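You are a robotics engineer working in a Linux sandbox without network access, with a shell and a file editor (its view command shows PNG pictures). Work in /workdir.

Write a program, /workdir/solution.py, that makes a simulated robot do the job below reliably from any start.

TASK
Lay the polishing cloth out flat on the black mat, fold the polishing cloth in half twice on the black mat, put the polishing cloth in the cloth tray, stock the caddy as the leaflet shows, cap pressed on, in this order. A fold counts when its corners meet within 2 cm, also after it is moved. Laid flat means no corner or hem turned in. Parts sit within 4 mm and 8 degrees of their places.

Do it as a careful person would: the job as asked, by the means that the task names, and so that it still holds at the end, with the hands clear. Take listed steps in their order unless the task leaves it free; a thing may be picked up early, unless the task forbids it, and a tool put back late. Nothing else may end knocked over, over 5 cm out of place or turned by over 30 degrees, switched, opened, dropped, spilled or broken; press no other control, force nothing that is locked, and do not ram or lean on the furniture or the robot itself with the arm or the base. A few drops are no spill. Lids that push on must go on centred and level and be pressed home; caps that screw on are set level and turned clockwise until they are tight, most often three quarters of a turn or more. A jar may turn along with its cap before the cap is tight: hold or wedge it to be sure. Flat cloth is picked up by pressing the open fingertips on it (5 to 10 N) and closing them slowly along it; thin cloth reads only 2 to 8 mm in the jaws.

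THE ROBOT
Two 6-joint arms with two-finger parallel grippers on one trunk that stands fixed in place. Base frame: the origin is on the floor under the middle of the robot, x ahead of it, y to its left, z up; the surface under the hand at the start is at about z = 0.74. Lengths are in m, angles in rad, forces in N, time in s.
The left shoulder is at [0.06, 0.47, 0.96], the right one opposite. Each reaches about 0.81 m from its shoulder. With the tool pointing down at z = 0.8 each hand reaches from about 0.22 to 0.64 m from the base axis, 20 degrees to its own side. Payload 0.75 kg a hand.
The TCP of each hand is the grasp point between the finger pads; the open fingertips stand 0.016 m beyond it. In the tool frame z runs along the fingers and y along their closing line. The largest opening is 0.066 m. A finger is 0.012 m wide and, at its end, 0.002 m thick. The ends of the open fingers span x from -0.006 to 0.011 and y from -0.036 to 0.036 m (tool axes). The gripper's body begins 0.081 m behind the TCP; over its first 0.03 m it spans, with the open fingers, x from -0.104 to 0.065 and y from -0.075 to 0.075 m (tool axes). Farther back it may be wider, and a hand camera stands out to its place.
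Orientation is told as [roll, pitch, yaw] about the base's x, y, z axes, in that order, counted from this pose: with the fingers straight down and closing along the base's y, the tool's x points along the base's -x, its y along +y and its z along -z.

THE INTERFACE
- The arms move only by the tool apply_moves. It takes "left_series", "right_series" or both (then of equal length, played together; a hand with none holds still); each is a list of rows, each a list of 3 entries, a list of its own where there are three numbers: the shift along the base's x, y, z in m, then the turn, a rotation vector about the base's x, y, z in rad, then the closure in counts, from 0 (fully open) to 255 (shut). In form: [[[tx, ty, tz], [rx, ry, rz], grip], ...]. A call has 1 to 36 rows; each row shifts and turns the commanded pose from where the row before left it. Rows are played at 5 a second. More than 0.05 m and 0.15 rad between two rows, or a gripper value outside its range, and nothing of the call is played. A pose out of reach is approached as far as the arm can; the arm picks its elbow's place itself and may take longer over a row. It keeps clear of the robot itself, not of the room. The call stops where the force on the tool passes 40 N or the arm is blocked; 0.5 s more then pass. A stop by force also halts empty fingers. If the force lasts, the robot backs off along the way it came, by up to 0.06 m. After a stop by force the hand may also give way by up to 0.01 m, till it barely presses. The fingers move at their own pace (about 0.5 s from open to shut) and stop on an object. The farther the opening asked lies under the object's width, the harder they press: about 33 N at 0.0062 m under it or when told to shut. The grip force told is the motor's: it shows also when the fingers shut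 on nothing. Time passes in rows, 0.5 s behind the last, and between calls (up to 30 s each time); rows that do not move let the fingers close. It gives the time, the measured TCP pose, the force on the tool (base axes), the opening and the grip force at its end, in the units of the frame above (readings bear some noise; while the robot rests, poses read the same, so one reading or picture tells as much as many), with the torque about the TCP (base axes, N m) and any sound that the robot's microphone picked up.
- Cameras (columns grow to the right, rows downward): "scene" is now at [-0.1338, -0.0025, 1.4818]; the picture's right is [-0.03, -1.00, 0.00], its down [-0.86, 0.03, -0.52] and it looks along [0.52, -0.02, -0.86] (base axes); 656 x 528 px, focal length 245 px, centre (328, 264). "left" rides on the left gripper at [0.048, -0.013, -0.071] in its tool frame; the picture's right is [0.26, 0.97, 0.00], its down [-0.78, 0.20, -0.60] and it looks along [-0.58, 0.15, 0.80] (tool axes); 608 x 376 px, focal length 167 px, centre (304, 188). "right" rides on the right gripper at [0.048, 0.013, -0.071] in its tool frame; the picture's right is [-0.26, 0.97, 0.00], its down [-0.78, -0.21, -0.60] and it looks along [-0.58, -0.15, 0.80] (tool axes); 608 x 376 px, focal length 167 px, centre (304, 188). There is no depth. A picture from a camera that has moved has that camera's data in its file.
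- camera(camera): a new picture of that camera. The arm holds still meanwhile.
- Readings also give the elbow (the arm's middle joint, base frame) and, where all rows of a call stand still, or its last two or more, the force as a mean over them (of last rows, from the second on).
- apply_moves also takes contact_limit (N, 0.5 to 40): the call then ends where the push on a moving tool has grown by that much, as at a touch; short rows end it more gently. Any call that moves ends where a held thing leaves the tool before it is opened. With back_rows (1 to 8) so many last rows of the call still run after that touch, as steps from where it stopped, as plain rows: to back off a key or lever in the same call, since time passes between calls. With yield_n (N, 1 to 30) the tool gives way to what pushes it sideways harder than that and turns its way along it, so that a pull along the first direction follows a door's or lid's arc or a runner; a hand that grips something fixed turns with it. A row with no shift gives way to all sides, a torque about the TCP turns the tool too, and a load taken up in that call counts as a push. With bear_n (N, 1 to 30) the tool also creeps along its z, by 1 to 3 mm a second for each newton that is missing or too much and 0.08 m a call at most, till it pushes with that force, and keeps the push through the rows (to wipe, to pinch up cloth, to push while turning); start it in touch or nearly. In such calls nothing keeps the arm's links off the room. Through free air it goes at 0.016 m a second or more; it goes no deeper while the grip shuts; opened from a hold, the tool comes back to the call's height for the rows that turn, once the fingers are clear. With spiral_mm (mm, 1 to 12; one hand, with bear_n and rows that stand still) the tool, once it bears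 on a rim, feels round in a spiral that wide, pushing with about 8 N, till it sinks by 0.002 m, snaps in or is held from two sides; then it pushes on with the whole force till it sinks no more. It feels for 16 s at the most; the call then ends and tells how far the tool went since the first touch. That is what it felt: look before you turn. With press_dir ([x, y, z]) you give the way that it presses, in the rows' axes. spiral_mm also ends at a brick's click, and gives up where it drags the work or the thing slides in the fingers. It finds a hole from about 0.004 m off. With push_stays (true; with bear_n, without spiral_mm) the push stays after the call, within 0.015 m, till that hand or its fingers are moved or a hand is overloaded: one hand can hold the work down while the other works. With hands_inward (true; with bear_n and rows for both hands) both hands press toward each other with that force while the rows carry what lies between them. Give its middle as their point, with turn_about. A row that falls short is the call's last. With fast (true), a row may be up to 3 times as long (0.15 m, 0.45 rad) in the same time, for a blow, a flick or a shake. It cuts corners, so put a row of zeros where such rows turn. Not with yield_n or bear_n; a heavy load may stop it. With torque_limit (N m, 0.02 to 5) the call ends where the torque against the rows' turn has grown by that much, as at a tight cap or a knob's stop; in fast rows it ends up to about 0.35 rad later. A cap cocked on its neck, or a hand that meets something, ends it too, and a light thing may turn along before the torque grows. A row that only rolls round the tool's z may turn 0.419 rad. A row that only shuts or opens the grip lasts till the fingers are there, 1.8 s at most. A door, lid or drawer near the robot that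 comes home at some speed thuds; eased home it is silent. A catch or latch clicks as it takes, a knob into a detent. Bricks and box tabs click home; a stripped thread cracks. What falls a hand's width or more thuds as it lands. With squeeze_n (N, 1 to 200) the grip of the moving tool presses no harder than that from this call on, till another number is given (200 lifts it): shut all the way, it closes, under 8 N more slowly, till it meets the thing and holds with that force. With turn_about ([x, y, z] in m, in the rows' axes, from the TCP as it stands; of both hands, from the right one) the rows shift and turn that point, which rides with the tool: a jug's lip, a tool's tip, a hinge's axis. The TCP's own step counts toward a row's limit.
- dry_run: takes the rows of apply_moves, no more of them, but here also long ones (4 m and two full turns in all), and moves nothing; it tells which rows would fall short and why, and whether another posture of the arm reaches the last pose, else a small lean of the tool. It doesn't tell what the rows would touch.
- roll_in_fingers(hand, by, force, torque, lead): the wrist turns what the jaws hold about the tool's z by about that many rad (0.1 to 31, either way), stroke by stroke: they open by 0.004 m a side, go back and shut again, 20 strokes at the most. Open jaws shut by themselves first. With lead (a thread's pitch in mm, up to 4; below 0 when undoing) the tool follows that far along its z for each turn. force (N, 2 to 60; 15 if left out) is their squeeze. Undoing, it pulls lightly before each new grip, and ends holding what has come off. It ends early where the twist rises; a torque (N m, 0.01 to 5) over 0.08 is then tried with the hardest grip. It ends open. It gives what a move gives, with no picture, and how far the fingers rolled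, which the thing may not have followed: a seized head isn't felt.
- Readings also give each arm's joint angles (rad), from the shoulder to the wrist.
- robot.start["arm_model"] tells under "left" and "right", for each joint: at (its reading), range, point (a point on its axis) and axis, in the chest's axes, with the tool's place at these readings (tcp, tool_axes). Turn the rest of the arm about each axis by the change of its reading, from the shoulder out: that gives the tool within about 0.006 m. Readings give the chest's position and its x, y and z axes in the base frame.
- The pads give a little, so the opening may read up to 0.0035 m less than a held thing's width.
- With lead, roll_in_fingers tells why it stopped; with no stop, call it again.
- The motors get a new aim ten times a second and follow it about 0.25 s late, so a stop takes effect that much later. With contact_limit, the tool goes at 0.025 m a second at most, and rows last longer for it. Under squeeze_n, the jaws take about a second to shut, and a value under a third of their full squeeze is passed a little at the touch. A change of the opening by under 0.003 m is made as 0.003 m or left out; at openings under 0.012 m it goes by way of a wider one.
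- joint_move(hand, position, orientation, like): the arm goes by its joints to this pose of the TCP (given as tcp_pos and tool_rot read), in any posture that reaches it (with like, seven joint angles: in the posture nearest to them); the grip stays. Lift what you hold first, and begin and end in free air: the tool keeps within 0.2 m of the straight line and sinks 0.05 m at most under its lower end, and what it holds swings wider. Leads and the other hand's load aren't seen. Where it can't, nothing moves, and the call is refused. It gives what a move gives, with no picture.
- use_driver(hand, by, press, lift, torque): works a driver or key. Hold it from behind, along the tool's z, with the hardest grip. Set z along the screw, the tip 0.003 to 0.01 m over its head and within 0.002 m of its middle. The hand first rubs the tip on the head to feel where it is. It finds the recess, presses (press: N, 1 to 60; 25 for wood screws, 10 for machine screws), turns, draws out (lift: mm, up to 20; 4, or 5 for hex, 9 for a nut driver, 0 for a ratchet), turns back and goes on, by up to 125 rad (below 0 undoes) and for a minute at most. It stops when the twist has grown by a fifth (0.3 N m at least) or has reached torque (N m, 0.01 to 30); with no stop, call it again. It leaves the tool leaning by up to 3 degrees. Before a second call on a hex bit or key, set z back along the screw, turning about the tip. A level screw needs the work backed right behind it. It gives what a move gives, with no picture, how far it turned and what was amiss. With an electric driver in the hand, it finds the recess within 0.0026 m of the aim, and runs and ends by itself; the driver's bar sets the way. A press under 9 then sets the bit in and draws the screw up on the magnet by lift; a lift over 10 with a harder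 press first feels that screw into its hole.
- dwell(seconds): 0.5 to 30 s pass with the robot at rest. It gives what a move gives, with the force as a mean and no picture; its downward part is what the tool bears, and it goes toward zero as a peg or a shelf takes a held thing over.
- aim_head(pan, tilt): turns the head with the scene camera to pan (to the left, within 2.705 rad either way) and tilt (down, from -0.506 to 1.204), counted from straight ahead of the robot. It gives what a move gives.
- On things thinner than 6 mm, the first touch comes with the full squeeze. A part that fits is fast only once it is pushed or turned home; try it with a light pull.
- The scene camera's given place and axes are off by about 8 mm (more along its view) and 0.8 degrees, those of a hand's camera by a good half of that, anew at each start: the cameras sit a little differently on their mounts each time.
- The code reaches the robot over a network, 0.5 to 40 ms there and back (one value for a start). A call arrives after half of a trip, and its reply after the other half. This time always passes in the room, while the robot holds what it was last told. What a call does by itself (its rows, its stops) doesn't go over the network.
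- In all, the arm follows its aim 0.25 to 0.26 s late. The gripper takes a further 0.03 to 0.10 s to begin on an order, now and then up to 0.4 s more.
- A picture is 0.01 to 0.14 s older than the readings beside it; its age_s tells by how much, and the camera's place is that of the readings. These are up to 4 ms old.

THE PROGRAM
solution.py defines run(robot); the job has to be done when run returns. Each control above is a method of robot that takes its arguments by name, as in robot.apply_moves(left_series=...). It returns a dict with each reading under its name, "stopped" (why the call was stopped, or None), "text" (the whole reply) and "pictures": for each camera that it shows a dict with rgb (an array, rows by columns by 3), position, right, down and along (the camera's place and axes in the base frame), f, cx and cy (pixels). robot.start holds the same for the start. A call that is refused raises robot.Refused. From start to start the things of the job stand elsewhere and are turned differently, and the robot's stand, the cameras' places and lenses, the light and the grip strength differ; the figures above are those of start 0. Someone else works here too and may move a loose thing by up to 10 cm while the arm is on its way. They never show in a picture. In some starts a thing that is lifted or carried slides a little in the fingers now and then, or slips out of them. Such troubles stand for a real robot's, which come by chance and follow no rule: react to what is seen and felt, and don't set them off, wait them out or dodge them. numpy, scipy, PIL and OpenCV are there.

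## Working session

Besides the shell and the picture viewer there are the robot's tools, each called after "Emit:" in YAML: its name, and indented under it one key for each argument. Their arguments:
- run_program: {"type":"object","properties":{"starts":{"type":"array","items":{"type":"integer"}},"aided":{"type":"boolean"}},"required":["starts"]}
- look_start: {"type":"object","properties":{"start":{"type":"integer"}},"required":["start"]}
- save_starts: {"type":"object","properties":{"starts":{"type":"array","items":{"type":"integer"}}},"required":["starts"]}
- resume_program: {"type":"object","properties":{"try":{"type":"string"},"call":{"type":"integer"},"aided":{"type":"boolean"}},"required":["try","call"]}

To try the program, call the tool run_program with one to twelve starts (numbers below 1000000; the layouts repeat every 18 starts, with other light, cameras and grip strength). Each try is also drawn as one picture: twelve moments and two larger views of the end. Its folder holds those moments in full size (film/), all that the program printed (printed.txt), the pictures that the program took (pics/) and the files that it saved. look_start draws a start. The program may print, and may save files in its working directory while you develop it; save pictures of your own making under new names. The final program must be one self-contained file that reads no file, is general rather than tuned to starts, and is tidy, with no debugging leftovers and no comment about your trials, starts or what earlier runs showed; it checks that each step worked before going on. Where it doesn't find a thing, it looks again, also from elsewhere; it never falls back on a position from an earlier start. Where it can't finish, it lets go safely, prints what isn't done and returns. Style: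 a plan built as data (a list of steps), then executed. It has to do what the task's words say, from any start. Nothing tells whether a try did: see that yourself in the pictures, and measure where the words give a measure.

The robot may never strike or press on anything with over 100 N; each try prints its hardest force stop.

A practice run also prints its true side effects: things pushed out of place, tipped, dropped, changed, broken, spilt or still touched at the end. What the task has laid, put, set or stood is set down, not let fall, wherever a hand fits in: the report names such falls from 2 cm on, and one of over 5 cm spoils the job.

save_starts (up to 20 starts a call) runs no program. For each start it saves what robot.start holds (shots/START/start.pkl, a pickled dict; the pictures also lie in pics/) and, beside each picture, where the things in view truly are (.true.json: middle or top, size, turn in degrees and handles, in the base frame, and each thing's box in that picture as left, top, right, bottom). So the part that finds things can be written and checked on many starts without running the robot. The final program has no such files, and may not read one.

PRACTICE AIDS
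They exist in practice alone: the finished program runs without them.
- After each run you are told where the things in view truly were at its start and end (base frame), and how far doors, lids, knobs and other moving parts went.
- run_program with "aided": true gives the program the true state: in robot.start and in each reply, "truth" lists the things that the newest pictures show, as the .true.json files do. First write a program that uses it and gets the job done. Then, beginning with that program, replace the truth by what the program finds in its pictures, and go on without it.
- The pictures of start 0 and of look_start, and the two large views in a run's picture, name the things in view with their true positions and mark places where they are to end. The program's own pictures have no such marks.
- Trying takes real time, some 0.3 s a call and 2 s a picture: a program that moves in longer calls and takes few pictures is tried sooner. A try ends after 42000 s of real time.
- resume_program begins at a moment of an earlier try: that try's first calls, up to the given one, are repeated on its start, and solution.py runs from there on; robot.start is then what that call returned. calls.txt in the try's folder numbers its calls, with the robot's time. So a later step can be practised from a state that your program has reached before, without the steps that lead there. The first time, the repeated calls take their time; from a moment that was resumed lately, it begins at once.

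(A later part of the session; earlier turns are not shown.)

```bash
cd /workdir && cat dev/src/45_fold.py
```

```text
# ---------------------------------------------------------------- folding

RIDGE_OPENING = 0.043
RIDGE_WIDTH = 0.016
LONGEST_HALF = 0.151
# Place along x, height and tilt of the fingertips while the hanging halves are drawn down on the mat.
LAY_HALVES = ((0.56, 0.168, 0.55), (0.555, 0.150, 0.55), (0.50, 0.132, 0.50), (0.44, 0.112, 0.38),
              (0.39, 0.085, 0.22), (0.34, 0.048, 0.08), (0.30, 0.015, 0.0))
# The arch lies so far from the strip's end and from its hems, and is raised between two openings.
ARCH_ALONG = 0.045
ARCH_INSET = 0.034
ARCH_OPENINGS = 0.056, 0.040, 0.035
TUNNEL_ROOM = 0.004
HEM_SLOPE = 0.60
HEM_OPENING = 0.032
HEM_DEPTH = 0.034
SPINE_ALONG = 0.042
SPINE_INNER = 0.03
ROLLED_WRIST = np.array([0.0, 0.0, 0.0, 1.5, 0.0, 0.0])
# Share of the way and height of the fingertips while a fold is turned over, and each hand's roll and bend.
FLIP = ((0.06, 0.032, (0.3, 0.55), (0.6, 1.3)), (0.16, 0.058, (0.75, 0.35), (0.95, 0.85)),
        (0.28, 0.080, (1.2, 0.15), (1.3, 0.45)), (0.45, 0.090, (1.65, -0.03), (1.65, -0.03)),
        (0.64, 0.080, (2.0, -0.2), (2.0, -0.2)), (0.79, 0.062, (2.3, -0.4), (2.3, -0.4)),
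        (0.91, 0.040, (2.7, -0.6), (2.75, -0.6)), (1.0, 0.016, (np.pi, -0.75), (np.pi, -0.8)))
# The fold's bulge takes up cloth, so the carried end is laid this far beyond the lying one.
FLIP_BEYOND = 0.002
RELEASE = 0.016
SMOOTHING = 0.078, 0.122
FOLD_OPENING = 0.04
# Share of the way to the tray's rim, share of the turn, height and slope of the fingertips that tow the cloth.
TOW_ROUND = ((0.2, 0.2, 0.025, 0.68), (0.45, 0.5, 0.032, 0.78), (0.7, 0.8, 0.04, 0.82), (1.0, 1.0, 0.045, 0.88))
# Way past the tray's middle, height and slope.
TOW_IN = ((-0.04, 0.045, 1.0), (0.02, 0.026, 1.2), (0.054, 0.02, 1.3))


def tip_pose(tip, axes):
    return tip - axes @ FINGERTIP, axes


def come_down(rig, poses):
    """Brings the fingertips to their poses just above the cloth, and presses them on it."""
    if rig.follow({arm: [pose] for arm, pose in poses.items()}, 0.018):
        raise Failed("a hand struck something")
    rig.settle(poses, 0.0007, 4)
    rig.press(poses, PINCH_FORCE)


def close_slowly(rig, shifts, width, rows):
    rig.nudge(shifts, closure(width), rows)
    rig.open_to(shifts, width)


def raise_ridge(rig, cloth):
    """Both hands gather a ridge on the line that halves the cloth between its near and its far edge."""
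    holds = []
    for arm in rig.arms.values():
        out = arm.side * cloth.leftward
        point = cloth.rim(cloth.centre, out) - 0.022 * out
        point = (cloth.rim(point, cloth.ahead) + cloth.rim(point, -cloth.ahead)) / 2 + 0.001 * cloth.ahead
        holds.append(Hold(arm, point, bearing(-out), 0.35))
        arm.grip = closure(RIDGE_OPENING)
    rig.swing({h.arm: (h.pose(0.05)[0] + [0.0, 0.02 * h.arm.side, 0.0], h.pose()[1]) for h in holds})
    come_down(rig, {hold.arm: hold.pose(0.007) for hold in holds})
    for width in (RIDGE_WIDTH, 0.0):
        close_slowly(rig, {hold.arm: 0 * UP for hold in holds}, width, 7)
        rig.ease(rig.arms.values())
    return holds


def holds_middle(rig, hold):
    """Whether the cloth reaches equally far to both sides of a hand's shut fingers."""
    view, tip = rig.look(hold.arm), at_height(hold.arm.tip, hold.point[2])
    out, steps, halves = unit(hold.arm.pose[1][:, 0] * [1, 1, 0]), np.arange(0.095, 0.2, 0.001), []
    for way in (-1, 1):
        pixels = view.pixels(tip + np.arange(-0.012, 0.018, 0.001)[:, None, None] * out
                             + way * steps[:, None] * np.cross(out, UP))
        reaches = (steps * (is_yellow(colours_at(view.rgb, pixels)) & view.shows(pixels))).max(1)
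        halves.append(np.median(reaches[reaches > 0]) if reaches.any() else 0.0)
    note(*mm(halves))  # DBG
    return hold.arm.width > CLOTH_IN_JAWS and max(halves) + np.ptp(halves) / 2 < LONGEST_HALF


def folded_cloth(job, folds):
    """The cloth in the head's picture, where it has the shape of so many clean folds."""
    cloth = Cloth(job.overview(), job.room, MAT_TOP + 0.004 * folds)
    short, long = np.sort(cloth.sides)
    probe(job.rig, 'shape', (short, long, cloth.area))  # DBG
    if not (0.135 < short < 0.175 and abs(long - CLOTH_SIDE / folds) < 0.04 and cloth.area > 0.75 * short * long):
        raise Failed("the cloth's corners do not meet")
    return cloth


def fold_once(job):
    rig = job.rig
    cloth = Cloth(job.overview(), job.room)
    if not cloth.is_flat:
        raise Failed("the cloth no longer lies flat")
    holds = raise_ridge(rig, cloth)
    probe(rig, 'ridge')  # DBG
    if not all(holds_middle(rig, hold) for hold in holds):
        spread(rig, {hold.arm: 0 * UP for hold in holds})
        raise Failed("the fingers did not get the cloth's middle")
    hang_and_lay(rig, holds, LAY_HALVES)
    rig.open_to(rig.arms.values(), 0.03)
    folded_cloth(job, 1)


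def turn_strip(job):
    """Slides the halved cloth round by a quarter turn, its hems to the left, and draws it taut."""
    cloth, mat = folded_cloth(job, 1), job.room.mat
    start, goal = at_height(cloth.centre, MAT_TOP), np.array([mat[0] - 0.015, max(mat[1] + 0.02, -0.035), MAT_TOP])
    spokes, turned = np.array([[0.02, 0.12, 0.0], [0.03, -0.11, 0.0]]), np.pi / 2 - cloth.yaw
    routes = stroke_routes({
        arm: [start + s * (goal - start) + rot_z(cloth.yaw + s * (turned + 0.06)) @ spoke * (1 + 0.05 * s)
              for s in np.linspace(0, 1, 10)] for arm, spoke in zip(job.rig.arms.values(), spokes)}, turned)
    if not routes:
        raise Failed("the halved cloth is out of reach")
    stroke(job.rig, routes)
    cloth = folded_cloth(job, 1)
    if cloth.sides[0] < cloth.sides[1] or abs(cloth.yaw) > 0.2:
        raise Failed("the halved cloth has not turned with the fingers")


def side_axes(side, inward, slope):
    """Fingers that point inward and down by `slope`, one above the other, the camera to their left
    (`side` 1) or to their right (-1)."""
    z, x = np.cos(slope) * inward - np.sin(slope) * UP, side * np.cross(UP, inward)
    return np.stack([x, np.cross(z, x), z], 1)


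def tunnel(view, mouth, along):
    """Where along the hem a fingertip has most room under the arch, and how much."""
    spots, heights = np.arange(-0.024, 0.036, 0.0005), np.arange(-0.012, 0.03, 0.0005)
    red, green, blue = colours_at(view.rgb, view.pixels(mouth + spots[:, None, None] * along + heights[:, None] * UP)).T
    cloth = (blue < 0.55 * green - 4) & (green < 1.08 * red)
    roof = ndimage.median_filter(heights[cloth.argmax(0)], 5)
    floor = np.interp(spots, spots[[0, -1]], [np.median(roof[:8]), np.median(roof[-8:])])
    room = ndimage.gaussian_filter1d(ndimage.minimum_filter1d(roof - floor, 21), 2)
    best = np.argmax(np.where(np.abs(spots) < 0.014, room, -1.0))
    return spots[best], room[best]


def feel_mat(rig, arm, pose, opening):
    """Comes down from a pose till the lower finger touches; gives the fingertips' mean height there."""
    rig.follow({arm: [pose]}, 0.008)
    rig.settle({arm: pose}, 0.001, 2)
    rig.press([arm], 3.0, FINGERTIP - np.sign(pose[1][2, 1]) * np.array([0.0, opening / 2 + 0.002, 0.0]))
    height = arm.tip[2]
    probe(rig, 'felt', height - (pose[0] + pose[1] @ FINGERTIP)[2] + 0.004)  # DBG
    rig.ease([arm])
    return height


def take_hems(rig, strip, along):
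    """The right hand arches both layers near the strip's end; the left one reaches in under the arch.
    Tells whether it has got both."""
    left, right, out = rig.left, rig.right, np.cross(UP, along)
    hem = strip.rim(strip.corners[0] + ARCH_ALONG * along - 0.03 * out, out)
    middle = at_height(strip.rim(hem - ARCH_INSET * out, -along), MAT_TOP) + ARCH_ALONG * along
    arch = Hold(right, middle + 0.003 * UP, bearing(out), 0.58)
    axes, mouth = side_axes(1, -out, HEM_SLOPE), middle + ARCH_INSET * out
    tip = mouth - HEM_DEPTH * out + (HEM_OPENING / 2 + 0.005) * np.cos(HEM_SLOPE) * UP
    lookout = tip_pose(mouth - 0.028 * along + 0.02 * out + 0.022 * UP, axes)
    left.grip, right.grip = closure(HEM_OPENING), closure(ARCH_OPENINGS[0])
    if left.joints[4] > 0:
        rig.take_posture(left, left.inverse(*tip_pose(tip + [0.02, 0.07, 0.1], axes), ROLLED_WRIST))
    rig.follow({left: [lookout]}, 0.018)
    rig.swing({right: arch.pose(0.05)})
    come_down(rig, {right: arch.pose(0.006)})
    for opening in ARCH_OPENINGS[1:]:
        close_slowly(rig, {right: 0 * UP}, opening, 7)
        aside, room = tunnel(rig.look(left), mouth - 0.003 * out, along)
        probe(rig, 'front', (aside, room, mouth, along))  # DBG
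        if room > TUNNEL_ROOM:
            break
    tip = tip + aside * along
    outside = tip_pose(tip + (HEM_DEPTH + 0.019) * out + 0.004 * UP, axes)
    tip = at_height(tip, feel_mat(rig, left, outside, HEM_OPENING) + 0.001)
    for pose in (tip_pose(tip + back * out, axes) for back in np.linspace(HEM_DEPTH + 0.002, 0.0, 5)):
        rig.follow({left: [pose]}, 0.008)
        rig.settle({left: pose}, 0.001, 2)
    probe(rig, 'in')  # DBG
    rig.ease([right])
    rig.follow({right: [(right.place + 0.05 * UP - 0.04 * out, right.pose[1])]}, 0.015)
    for width in (0.016, 0.007, 0.0):
        close_slowly(rig, {left: 0 * UP}, width, 3)
    rig.follow({left: [tip_pose(tip + 0.02 * UP, axes)]}, 0.015)
    view = rig.look(left)
    beneath = at_height(middle, MAT_TOP + 0.002) + np.array(
        [a * along + b * out for a in np.arange(-0.012, 0.024, 0.003) for b in np.arange(0.001, 0.017, 0.003)])
    left_behind = is_yellow(colours_at(view.rgb, view.pixels(beneath))).mean()
    probe(rig, 'lifted', (left_behind, view.pixels(beneath)))  # DBG
    rig.follow({left: [tip_pose(tip, axes)]}, 0.01)
    if left_behind < 0.4 and left.width > CLOTH_IN_JAWS:
        return True
    rig.open_to([left], HEM_OPENING)
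    rig.follow({left: [outside]}, 0.01)
    return False


def scoop_fold(rig, arm, nose, out, axes, thick, inner, shift):
    """One fingertip presses on the layers `inner` behind a fold, the other scoops the fold up."""
    outer = 0.012
    axes = turn(np.cross(UP, out) * np.arcsin(0.6 * thick / (inner + outer))) @ axes
    point = at_height(nose + (outer - inner) / 2 * out, MAT_TOP + 0.7 * thick)
    arm.grip = closure(inner + outer)
    rig.swing({arm: arm.within_reach(point + 0.06 * UP, axes)})
    come_down(rig, {arm: arm.within_reach(point + 0.007 * UP, axes)})
    close_slowly(rig, {arm: -shift * out}, 0.0, 7)
    rig.ease([arm])
    if arm.width < CLOTH_IN_JAWS:
        raise Failed("the fingers did not pick the fold up")


def flip_pose(arm, tip, out, roll, bend):
    """Fingers that hold the cloth from the side, bent against its plane, and rolled over with it."""
    return tip_pose(tip, turn(roll * out) @ side_axes(arm.side, -arm.side * out, bend))


def flip_route(arm, out, goal):
    """A hand's poses in an arc to the goal, rolling as far as its wrist allows."""
    stations = [(at_height(arm.tip + share * (goal - arm.tip), MAT_TOP + height), *hands[HANDS.index(arm.name)])
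                for share, height, *hands in FLIP]
    end, _, last_bend = stations[-1]
    for most in np.arange(np.pi, 2.4, -0.04):
        last = flip_pose(arm, end, out, most, last_bend)
        joints = arm.inverse(*last, arm.joints)
        if joints is not None and joints[2] > 0.6 and -2.92 < joints[5] < 1.0:
            return [flip_pose(arm, tip, out, min(roll, most - 0.15), bend) for tip, roll, bend in stations[:-1]] + [last]
    raise Failed("the far end of the halved cloth is out of reach")


def turn_over(rig, out, goals):
    """Both hands take the strip's end over to their goals."""
    routes = {arm: flip_route(arm, out, goal) for arm, goal in goals.items()}
    for first in range(0, len(FLIP), 2):
        if rig.follow({arm: route[first:first + 2] for arm, route in routes.items()}, 0.018):
            raise Failed("the hands were stopped while they turned the fold over")
        first == 2 and probe(rig, 'mid')  # DBG
    rig.settle({arm: route[-1] for arm, route in routes.items()}, 0.001, 2)


def draw_out(rig, arm):
    """Opens the jaws a little and draws the fingers out from between the layers."""
    rig.open_to([arm], RELEASE)
    place, axes = arm.place - 0.05 * arm.pose[1][:, 2], arm.pose[1]
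    rig.follow({arm: [(place, axes)]}, 0.01)
    rig.follow({arm: [(place + [-0.04, 0.02 * arm.side, 0.09], axes @ rot_z(0.6 * arm.side))]})


def smooth_out(rig, out):
    """The right hand strokes the top layer's slack away from the hems, which the left hand holds."""
    start, axes = at_height(rig.left.tip, MAT_TOP + 0.008), tool_axes(bearing(out), 0.58)
    stroke(rig, {rig.right: [tip_pose(start - gone * out, axes) for gone in SMOOTHING]})
    rig.follow({rig.right: [(rig.right.place + 0.04 * UP - 0.04 * out, axes)]})


def fold_again(job):
    rig = job.rig
    job.park()
    for _ in range(4):
        job.park(rig.right)
        strip = Cloth(rig.look(), job.room, MAT_TOP + 0.004)
        along = unit(at_height(strip.corners[3] - strip.corners[0], 0.0))
        probe(rig, 'before', strip.corners)  # DBG
        if take_hems(rig, strip, along):
            break
    else:
        raise Failed("the fingers did not get both layers of the halved cloth")
    out = np.cross(UP, along)
    end = strip.rim(strip.corners[1] + 0.03 * (along + out), -along)
    scoop_fold(rig, rig.right, strip.rim(end + SPINE_ALONG * along, -out), -out, tool_axes(bearing(-along), 0.25),
               0.003, SPINE_INNER, SPINE_INNER / 2 - 0.001)
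    far = Cloth(rig.look(), job.room, MAT_TOP + 0.004).corners
    probe(rig, 'spine', far)  # DBG
    goal = far[3] - (ARCH_ALONG - FLIP_BEYOND) * along - HEM_DEPTH * out
    shift = (((far[2] - rig.right.tip) @ along - SPINE_ALONG + FLIP_BEYOND) * along
             + (goal - rig.left.tip) @ out * out)
    turn_over(rig, out, {rig.left: goal, rig.right: rig.right.tip + shift})
    probe(rig, 'held')  # DBG
    draw_out(rig, rig.right)
    smooth_out(rig, out)
    probe(rig, 'smooth')  # DBG
    draw_out(rig, rig.left)
    folded_cloth(job, 2)
    job.fold_heading = bearing(along)


def grip_fold(rig, nose, inward, slope):
    """The right hand takes a round fold by its faces, with its lower finger under the bulge."""
    arm, axes = rig.right, side_axes(1, inward, slope)
    lower = nose - axes @ (FINGERTIP - [0.0, FOLD_OPENING / 2 + 0.002, 0.0])
    arm.grip = closure(FOLD_OPENING)
    above = arm.inverse(lower - 0.03 * inward + 0.1 * UP, axes)
    if above is None:
        raise Failed("the folded cloth is out of reach")
    rig.take_posture(arm, above if above[4] < 0 else flipped(above))
    for depth, height in ((-0.014, 0.004), (0.006, 0.001)):
        pose = lower + depth * inward + height * UP, axes
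        if rig.follow({arm: [pose]}, 0.012):
            raise Failed("a hand struck something")
        rig.settle({arm: pose}, 0.001, 3)
    for width in (0.026, 0.013, 0.0):
        close_slowly(rig, {arm: 0 * UP}, width, 3)
    if arm.width < CLOTH_IN_JAWS:
        raise Failed("the fingers did not pick the fold up")


def tow_route(start, way, tray, yaw):
    """Places, headings and slopes of the fingertips that swing the cloth round behind them and over the rim."""
    onward, last = heading(yaw - np.pi / 2), yaw + 1.48
    tray = tray + 0.008 * heading(yaw)
    rim = tray - TRAY_SIDE / 2 * onward
    bend = np.array([min(rim[0], start[0]) - 0.09 * np.cos(way), start[1] + 0.3 * (rim[1] - start[1]), 0.0])
    route = [(at_height((1 - s) ** 2 * start + 2 * s * (1 - s) * bend + s ** 2 * rim, TABLE + height),
              way + turned * (last - way), slope) for s, turned, height, slope in TOW_ROUND]
    route += [(at_height(tray + gone * onward, TABLE + height), last, slope) for gone, height, slope in TOW_IN]
    return [station for station in route[:-1] if (station[0] - start) @ onward > 0] + route[-1:]


def tow_pose(arm, tip, way, slope):
    """The fingers' pose at a station, less steep where the wrist would meet its end."""
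    for less in np.arange(0.0, 0.5, 0.03):
        pose = tip_pose(tip, side_axes(1, heading(way), slope - less))
        joints = arm.inverse(*pose, arm.joints)
        if joints is not None and 0.0 < joints[5] < 2.9:
            return pose
    raise Failed("the tray is out of reach")


def put_in_tray(job):
    """Tows the cloth by its last fold, so that its layers lie on each other all the way."""
    rig, arm = job.rig, job.rig.right
    cloth = folded_cloth(job, 2)
    tray, yaw = job.find_tray(rig.look())
    inward = max(quarters(cloth.yaw), key=lambda n: n @ heading(job.fold_heading))
    across = np.cross(UP, inward)
    ends = [cloth.rim(cloth.centre + aside * across, -inward) for aside in (-0.035, 0.035)]
    way = bearing(np.cross(ends[1] - ends[0], UP))
    nose = at_height(cloth.rim(cloth.centre, -inward), MAT_TOP)
    near_tray = np.abs((nose - 0.1 * inward - tray) @ rot_z(yaw))[:2].max() < TRAY_SIDE / 2 + 0.04
    grip_fold(rig, nose, heading(way), 1.0 if near_tray else HEM_SLOPE)
    probe(rig, 'picked')  # DBG
    for tip, job.fold_heading, slope in tow_route(arm.tip, way, tray, yaw):
        convey(rig, {arm: tow_pose(arm, tip, job.fold_heading, slope)}, 0.015)
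        probe(rig, 'tow')  # DBG
    rig.open_to([arm], 0.03)
    rig.nudge({arm: -0.12 * arm.pose[1][:, 2]}, rows=8)
    cloth = folded_cloth(job, 2)
    tray, yaw = job.find_tray(rig.look())
    if np.abs((cloth.outline - tray) @ rot_z(yaw))[:, :2].max() > TRAY_SIDE / 2 + 0.005:
        raise Failed("the cloth does not lie within the tray")
```

```bash
cd /workdir && cat dev/src/00_base.py dev/src/65_caddy.py dev/src/70_run.py dev/src/25_survey.py; cat dev/xh.py dev/xc.py dev/x45.py dev/dbg.py
```

```text
"""Fold the polishing cloth, put it in its tray and stock the cleaning caddy."""
import itertools
from dataclasses import dataclass
from functools import partial
from operator import itemgetter
from typing import Callable

import cv2
import numpy as np
from scipy import ndimage
from scipy.optimize import least_squares
from scipy.spatial.transform import Rotation

TABLE = 0.74
MAT_TOP = TABLE + 0.002
MAT_SIDE = 0.42
UP = np.array([0.0, 0.0, 1.0])
HANDS = ("left", "right")
first_item = itemgetter(0)


class Failed(Exception):
    """A step that did not work."""


# ---------------------------------------------------------------- geometry

def rot_z(a):
    c, s = np.cos(a), np.sin(a)
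    return np.array([[c, -s, 0.0], [s, c, 0.0], [0.0, 0.0, 1.0]])


def rot_y(a):
    c, s = np.cos(a), np.sin(a)
    return np.array([[c, 0.0, s], [0.0, 1.0, 0.0], [-s, 0.0, c]])


def turn(vector):
    return cv2.Rodrigues(np.asarray(vector, float))[0]


def turn_vector(matrix):
    return Rotation.from_matrix(matrix).as_rotvec()


def unit(v):
    v = np.asarray(v, float)
    return v / max(np.linalg.norm(v), 1e-12)


def wrap(a):
    return (a + np.pi) % (2 * np.pi) - np.pi


def bearing(v):
    return np.arctan2(v[1], v[0])


def heading(a):
    return np.array([np.cos(a), np.sin(a), 0.0])


def quarters(yaw):
    """The four ways of a square turned by `yaw`: back, right, ahead, left."""
    return np.array([heading(yaw + k * np.pi / 2) for k in (2, 3, 0, 1)])


def at_height(p, z):
    return np.array([p[0], p[1], z])


def apart(a, b):
    """Level distance of two places."""
    return float(np.hypot(a[0] - b[0], a[1] - b[1]))


FINGERS_DOWN = np.diag([-1.0, 1.0, -1.0])


def tool_axes(yaw, lean=0.0):
    """Fingers closing level, across the way `yaw`, and leaning that way by `lean`."""
    return rot_z(yaw) @ rot_y(-lean) @ FINGERS_DOWN




# ---------------------------------------------------------------- the caddy in the way

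# Where the left hand comes down at the end of the second fold: the far left corner of that room.
FOLDING_ROOM = np.array([0.585, 0.185])
# High enough for a drooping end to clear the mat's edge.
CADDY_LIFT = 0.032


def move_caddy(job, shift):
    """Lifts the measured caddy by its middle well and sets it down aside."""
    rig, arm = job.rig, job.rig.left
    if job.caddy_home is None:
        job.caddy_home = job.caddy.middle
    well = job.caddy.seat(BLOWER).at(0.004)
    outward = arm.outward(well)
    axes = tool_axes(outward + wrap(2 * (job.caddy.yaw - outward)) / 2)
    lifted = [well + CADDY_LIFT * UP, well + shift + CADDY_LIFT * UP]
    for point in lifted:
        _, axes = arm.within_reach(point, axes)
    arm.grip = 0
    job.approach(arm, tip_pose(lifted[0], axes))
    hover(rig, arm, tip_pose(well, axes), 0.022)
    haul(rig, arm, [tip_pose(well, axes)], 0.008)
    rig.stand({arm: [255] * 8}, squeeze_n=FULL_SQUEEZE)
    try:
        if arm.width < 1.7 * WELLS[BLOWER][1]:
            raise Failed("the caddy is not in the fingers")
        for point in lifted:
            haul(rig, arm, [tip_pose(point, axes)], 0.012)
        haul(rig, arm, [tip_pose(well + shift - 0.001 * UP, axes)], 0.005)
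    finally:
        job.caddy = Caddy(job.caddy.middle + at_height(arm.tip - well, 0.0), job.caddy.yaw)
        let_go(rig, arm)


def stands_on_cloth(view, caddy):
    """The cloth runs up to a stretch of the plate's edge, and does not lie over it."""
    points, ways, owners = caddy_edges()
    edge, inward = (column[owners == "plate"] @ rot_z(caddy.yaw).T for column in (points, ways))
    inside, outside = (is_yellow(colours_at(view.rgb, view.pixels(caddy.middle + edge + step)))
                       for step in (0.005 * inward, -0.006 * inward - 0.008 * UP))
    return outside.sum() >= 4 and inside.sum() < outside.sum() / 4


def free_cloth(job):
    """Takes the caddy off the cloth, where it stands on it."""
    for _ in range(3):
        view = job.overview()
        rough = rough_caddy(view, job.room)
        if rough is None or not stands_on_cloth(view, rough):
            return
        away = rough.middle - Cloth(view, job.room).middle
        if not stands_on_cloth(measure_caddy(job, rough, BLOWER), job.caddy):
            return
        across = heading(job.caddy.yaw + np.pi / 2)
        move_caddy(job, 0.042 * np.sign(across @ away) * across)
    raise Failed("the caddy stands on the cloth")


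def in_folding_room(caddy):
    """How far the caddy's wells reach into the room that the left hand needs."""
    rims = np.concatenate([well.foot + well.kind.radius * ROUND for well in caddy.wells()])
    return (FOLDING_ROOM[1] - rims[rims[:, 0] < FOLDING_ROOM[0], 1]).max(initial=0.0)


def make_room(job):
    for _ in range(3):
        rough = rough_caddy(job.overview(), job.room)
        if rough and not in_folding_room(rough):
            return
        measure_caddy(job, rough, BLOWER)
        if not (depth := in_folding_room(job.caddy)):
            return
        move_caddy(job, np.array([0.0, depth + 0.012, 0.0]))
    raise Failed("the caddy is in the way")


def put_caddy_back(job):
    if job.caddy_home is not None and apart(job.caddy.middle, job.caddy_home) > 0.02:
        measure_caddy(job, rough_caddy(job.overview(), job.room), BLOWER)
        move_caddy(job, job.caddy_home - job.caddy.middle)


# ---------------------------------------------------------------- the plan

@dataclass(frozen=True)
class Step:
    """What is done and by which function; how often it may fail; the step that the work is then
    taken up at, if not this one; and the step without which it cannot be done."""
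    name: str
    action: Callable
    tries: int = 2
    back_to: str = None
    needs: str = "measure the table"


PLAN = [
    Step("measure the table", survey, needs=None),
    Step("take the caddy off the cloth", free_cloth),
    Step("lay the cloth out flat", lay_flat),
    Step("make room for folding", make_room, needs="lay the cloth out flat"),
    Step("fold the cloth in half", fold_once, 4, "lay the cloth out flat", "lay the cloth out flat"),
    Step("turn the halved cloth", turn_strip, 3, "lay the cloth out flat", "fold the cloth in half"),
    Step("fold the cloth in half again", fold_again, 3, "lay the cloth out flat", "turn the halved cloth"),
    Step("put the cloth in the tray", put_in_tray, 3, needs="fold the cloth in half again"),
    Step("put the caddy back", put_caddy_back),
    Step("put the dropper bottle in the caddy", partial(stock, kind=BOTTLE), 1),
    Step("press the cap on", partial(stock, kind=CAP), 1, needs="put the dropper bottle in the caddy"),
    Step("put the dust blower in the caddy", partial(stock, kind=BLOWER), 1),
    Step("put the swab tube in the caddy", partial(stock, kind=TUBE), 1),
    Step("stand the dust blower upright", right_blower, 1, needs="put the dust blower in the caddy"),
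]


def clear_hands(job):
    """Lets go of the cloth, and takes both hands away from the table."""
    for action in (let_cloth_go, Job.park):
        try:
            action(job)
        except Failed as trouble:
            print(f"While clearing the hands, {trouble}.")


def execute(job, plan):
    """Works through the plan; gives the names of the steps that are not done."""
    names = [step.name for step in plan]
    failures, done, index = dict.fromkeys(names, 0), {None}, 0
    while index < len(plan):
        step, index = plan[index], index + 1
        if step.needs not in done:
            continue
        try:
            step.action(job)
            done.add(step.name)
            stage_end(job, step)  # DBG
        except Failed as trouble:
            print(f"Could not {step.name}: {trouble}.")
            stage_end(job, step, trouble)  # DBG
            clear_hands(job)
            failures[step.name] += 1
            if failures[step.name] < step.tries:
                index = names.index(step.back_to or step.name)
                done -= set(names[index:])
    return [name for name in names if name not in done]


def run(robot):
    job = Job(robot)
    undone = execute(job, PLAN)
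    clear_hands(job)
    print("Not done: " + "; ".join(undone) + "." if undone else "All done.")
# ---------------------------------------------------------------- the job's state

CLEAR_HEIGHT = TABLE + 0.15
# For the left hand, mirrored for the right: x, y, z, yaw from outward, lean, spin.
SURVEY_POSES = (
    (0.36, 0.16, 0.98, -0.1, -0.25, 0.0),
    (0.33, 0.15, 0.93, -0.2, 0.35, 1.0),
    (0.44, 0.13, 0.93, 0.5, 0.10, 2.1),
    (0.53, 0.17, 0.95, -0.7, 0.30, 0.6),
    (0.55, 0.30, 0.94, 0.1, 0.00, -0.9),
    (0.47, 0.20, 0.92, -0.1, 0.45, -2.1),
    (0.38, 0.33, 0.95, -0.8, 0.20, -0.3),
    (0.30, 0.22, 0.96, 0.6, 0.15, -0.7),
)


class Job:
    """The rig and what is known of the room and the things."""

    def __init__(self, robot):
        self.rig = Rig(robot)
        self.room = self.tray = self.caddy = self.caddy_home = self.leaflet = None
        self.parts, self.stocked = {}, []
        self.cap_pressed = False
        self.fold_heading = 0.0

    def rest_pose(self, arm):
        return np.array([0.2, arm.side * 0.44, 1.03]), tool_axes(-arm.side * 0.2)

    def off_wall(self, pose):
        """The pose, moved so far from the side wall that the hand can turn."""
        return np.maximum(pose[0], [-np.inf, self.room.right + 0.17, -np.inf]) if self.room else pose[0], pose[1]

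    def lift(self, *arms):
        """Takes the fingertips straight up, above all that stands on the table, and away from the wall."""
        low = [arm for arm in arms if arm.tip[2] < CLEAR_HEIGHT - 0.018]
        if not low:
            return
        try:
            high = {arm: arm.within_reach(at_height(arm.tip, CLEAR_HEIGHT), arm.pose[1]) for arm in low}
            self.rig.follow({arm: [pose, self.off_wall(pose)] for arm, pose in high.items()}, 0.035)
        except Failed:
            self.rig.nudge({arm: (CLEAR_HEIGHT - arm.tip[2]) * UP for arm in low}, rows=6)

    def approach(self, arm, pose):
        """Brings an empty hand over the table, and straight down to a pose."""
        above = arm.within_reach(at_height(pose[0], max(pose[0][2], CLEAR_HEIGHT + 0.01)), pose[1], np.zeros(3))
        self.park(*(other for other in self.rig.arms.values() if other is not arm))
        self.lift(arm)
        self.rig.swing({arm: self.off_wall(above)})
        if self.rig.follow({arm: [above, pose]}):
            raise Failed("a hand struck something")

    def look_from(self, arm, pose):
        self.approach(arm, pose)
        self.rig.call("dwell", seconds=0.5)
        return self.rig.look(arm)

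    def park(self, *arms):
        """Takes the hands out of the head's view of the table."""
        arms = arms or self.rig.arms.values()
        away = [arm for arm in arms if np.linalg.norm(arm.place - self.rest_pose(arm)[0]) > 0.04]
        if away:
            self.lift(*away)
            self.rig.swing({arm: self.rest_pose(arm) for arm in away})

    def overview(self):
        self.park()
        return self.rig.look()

    def find_tray(self, view):
        """Looks for the tray; where the cloth hides its outline, it is where it was last seen."""
        try:
            self.tray = find_tray(view, self.room)
        except Failed:
            if self.tray is None:
                raise
        return self.tray


def survey(job):
    """Calibrates cameras and arms on the edges of the mat and the table."""
    rig = job.rig
    rig.call("aim_head", pan=0.0, tilt=0.95)
    scene = job.overview()
    room = rough_room(scene)
    room, _ = adjust(rig, room, [scene], [table_outline(scene)], (10, 6, 4))
    taken = {arm: [] for arm in rig.arms.values()}
    for x, y, z, yaw, lean, spin in SURVEY_POSES:
        goals = {}
        for arm in taken:
            place = np.array([x, arm.side * y, z])
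            axes = tool_axes(arm.outward(place) + arm.side * yaw, lean) @ rot_z(arm.side * spin)
            goals[arm] = place, axes
        rig.swing(goals)
        rig.call("dwell", seconds=0.5)
        for arm, views in taken.items():
            views.append(rig.look(arm))
    views, outlines = [scene], [table_outline(scene)]
    for own in taken.values():
        hidden = finger_shadow(own)
        views += own
        outlines += [table_outline(view, hidden) for view in own]
    job.room, shares = adjust(rig, room, views, outlines, (30, 25, 20, 14, 10, 6, 4, 3, 2, 2, 1.5))
    if min(shares.values()) < 0.25:
        raise Failed("the pictures of the mat and the table do not agree")


def variant():
    for i in range(100):
        try:
            os.close(os.open('/workdir/v/lock%d' % i, os.O_CREAT | os.O_EXCL)); return i
        except FileExistsError: pass

JOB = [None]; ORDER = [None]; STAGE = ['']; RES = []; LINE = []; PICS = []; PROBES = ['lifted', 'spine', 'held', 'picked']; STOP = [True]; TIMES = [0]
X, Y = np.eye(3)[:2]
SHORT = {'lay the cloth out flat': 'flat', 'fold the cloth in half': 'f1', 'turn the halved cloth': 'turn', 'fold the cloth in half again': 'f2', 'put the cloth in the tray': 'tray'}
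def say(*a): LINE.append(' '.join(map(str, a)))
def note(*a): say(*a)
def report(job, cl, on_mat):
    TIMES[0] += 1
    if on_mat: say('FN'[not cl.is_flat] + ','.join('%d' % (h - 300) for h in mm(cl.hems)))
def record(**k): RES.append(k); pickle.dump(RES, open('res.pkl', 'wb'))
def truth(job=None): return mine(JOB[0], TRUTH['polishing cloth']['own_corners'])[ORDER[0] or [0, 1, 2, 3]]
def set_order():
    """nl, nr, fr, fl of the flat cloth"""
    ORDER[0] = None; c = truth(); m = c.mean(0)
    ORDER[0] = [int(np.argmax((c - m) @ d)) for d in ([-1, 1, 0], [-1, -1, 0], [1, -1, 0], [1, 1, 0])]; TRUTH['order'] = ORDER[0]
def gaps(tag):
    c = truth()
    if tag[:2] in ('f1', 'tu'): say('%s %d,%d' % (tag, *mm([apart(c[3], c[0]), apart(c[2], c[1])])))
    else:
        c = c[[1, 2, 3, 0]]; d = c - c[0]
        say('%s x %d %d %d y %d %d %d W%d' % (tag, *mm(d[1:, 0]), *mm(d[1:, 1]), mm(max(np.linalg.norm(a - b) for a in c for b in c))))
def probe(rig, tag, extra=None):
    L, R = rig.left, rig.right
    if tag in PROBES or tag in PICS: rig.look()
    record(stage=STAGE[0], tag=tag, c=truth(), L=L.tip, R=R.tip, w=(L.width, R.width), extra=extra, call=NCALL[0])
    if tag in PICS: rig.look(L); rig.look(R)
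    if tag == 'lifted': say('s%.1f' % extra[0])
    if tag == 'front': say('t%.0f/%.0f' % (extra[0] * 1e3, extra[1] * 1e3))
    if tag == 'ruck': c = extra[0]; say('r%d/%d' % tuple(mm([apart(c[1], c[2]), apart(c[0], c[3])])))
    if tag == 'felt': say('dz%.1f' % (extra * 1e3))
    if tag == 'tow' and tag in PROBES: say(mm(TRUTH['cloth tray']['centre'])[:2])
    if tag == 'picked': say('w%.1f' % (R.width * 1e3))
def stage_end(job, step, trouble=None):
    name = SHORT.get(step.name); STAGE[0] = {'flat': 'f1', 'f1': 'turn', 'turn': 'f2', 'f2': 'tray'}.get(name, STAGE[0])
    if trouble:
        say('FAIL@%d' % NCALL[0])
        if STOP[0] and name in ('turn', 'f2', 'tray') or name == 'f1' and 'meet' in str(trouble) and STOP[0]: clear_hands(job); job.rig.look(); gaps(name); record(stage=name, tag='end', c=truth(), call=NCALL[0]); raise SystemError
        return
    if name or step.name == 'measure the table':
        job.overview()
        if name == 'flat': set_order(); say('flat%d' % TIMES[0])
        elif name and name != 'f1': gaps('%s@%d' % (name, NCALL[0]))
        record(stage=name, tag='end', c=truth(), call=NCALL[0]); save_state(job)
def resume(robot, path):
    job = JOB[0] = load_state(robot, '/workdir/runs/' + path); ORDER[0] = TRUTH.get('order'); return job
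def true_at(job, name): return mine(job, TRUTH[name]['centre'])
def probe_caddy(*a): pass
def probe_seat(job, view, seat, seen):
    if TRUTH.get(BLOWER.name, {}).get('tilt', 0) > 2: say('BT%d@%s' % (TRUTH[BLOWER.name]['tilt'], seat.kind.name[-4:]))
def probe_cap(*a): pass
def probe_seen(*a): pass
def probe_held(*a): pass
def seated(job):
    job.overview(); c = TRUTH['cleaning caddy']; cd = Caddy(at_height(c['centre'], c['foot_top_z'][0]), np.radians(c['yaw']))
    say('END', *['%s%s' % (k.name[-4:], mm(np.array(TRUTH[k.name]['centre']) - cd.seat(k).at(k.height / 2))) + (' t%d' % TRUTH[k.name]['tilt']) * (TRUTH[k.name]['tilt'] > 3) for k in KINDS if k.name in TRUTH])
def auto_resume(robot, pattern):
    """the saved state whose tray and cloth are where they are now"""
    import glob
    now = {t['name']: t for t in robot.camera(camera='scene')['truth'] if 'top' not in t}
    def miss(f):
        tr = pickle.load(open(f, 'rb'))[3]
        return np.abs(np.array(tr['polishing cloth']['own_corners']) - now['polishing cloth']['own_corners']).sum() + 100 * np.abs(np.array(tr['cloth tray']['centre']) - now['cloth tray']['centre']).sum()
    f = min(glob.glob('/workdir/runs/' + pattern + '/state*.pkl'), key=miss)
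    job = resume(robot, f[len('/workdir/runs/'):]); NCALL[0] += 1; return job
VARS = [{}]
def main(robot):
    V = variant() % len(VARS); globals().update(VARS[V]); say('V%d' % V); STOP[0] = True
    try:
        job = JOB[0] = Job(Spy(robot)); undone = execute(job, PLAN); clear_hands(job); seated(job); say(undone)
    except SystemError: pass
    finally: print(' | '.join(LINE))
import pickle, time, os
np.set_printoptions(precision=4, suppress=True, linewidth=170)
TRUTH = {}
NCALL = [0]
def note_truth(r):
    for t in r.get('truth') or []:
        TRUTH[t['name'] + ('*' if 'top' in t else '')] = t
class Spy:
    def __init__(self, robot):
        self.robot, self.start, self.Refused = robot, robot.start, robot.Refused
        note_truth(robot.start)
    def __getattr__(self, name):
        def f(**kw):
            r = getattr(self.robot, name)(**kw)
            NCALL[0] += 1
            note_truth(r)
            for l in r.get('text', '').splitlines():
                if ('sound' in l or 'heard' in l or 'click' in l) and 'snap' not in l: print('   [call %d %s]' % (NCALL[0], l[:80]))
            if r.get('stopped') and 'left the tool' not in r['stopped']: print('   [call %d stopped: %s]' % (NCALL[0], str(r['stopped'])[:150]))
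            return r
        return f
def mine(job, p):
    m = TRUTH['black mat*']['top']
    return job.room.mat + (np.asarray(p) - m) @ rot_z(job.room.mat_yaw).T
def cloth_truth(job, tag=''):
    t = TRUTH['polishing cloth']
    c = mine(job, t['own_corners'])
    print(tag, 'call', NCALL[0], 'open', t['lies_open'], 'top', t['top_z'], 'corners', np.round(c, 3).tolist(), 'clock %.0f' % (time.time() - T0))
    return c
def save_state(job):
    r = job.rig
    d = {k: v for k, v in vars(job).items() if k not in ('rig', 'room')}
    pickle.dump((job.room.numbers, r.scene_error, {h: (a.error, a.mount, a.lead, a.grip) for h, a in r.arms.items()}, TRUTH, NCALL[0]), open('state%d.pkl' % NCALL[0], 'wb'))
def load_state(robot, path):
    room, se, arms, tr, NCALL[0] = pickle.load(open(path, 'rb'))
    TRUTH.update(tr)
    rb = Spy(robot)
    st = dict(pickle.load(open('/workdir/shots/0/start.pkl', 'rb')))
    real = rb.start
    rb.start = st
    job = Job(rb)
    job.room, job.rig.scene_error = Room(room), se
    for h, a in job.rig.arms.items():
        a.error, a.mount, a.lead, a.grip = arms[h]
        if 'left_width' in real: a.read(real)
    job.rig.call('dwell', seconds=0.5)
    return job
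T0 = time.time()
def run(robot):
    import traceback
    try: main(robot)
    except Exception as e:
        print('ERR', repr(e), [f'{f.name}:{f.lineno}' for f in traceback.extract_tb(e.__traceback__)][1:])
def mm(v): return (np.asarray(v) * 1e3).round().astype(int).tolist()
def note(*a): print(' ', *a)
PEEK = [False]
def peek(rig):
    if PEEK[0]:
        rig.look(); print('   corners', [mm(np.array(c) - [0, 0, .742]) for c in TRUTH['polishing cloth']['own_corners']])
```

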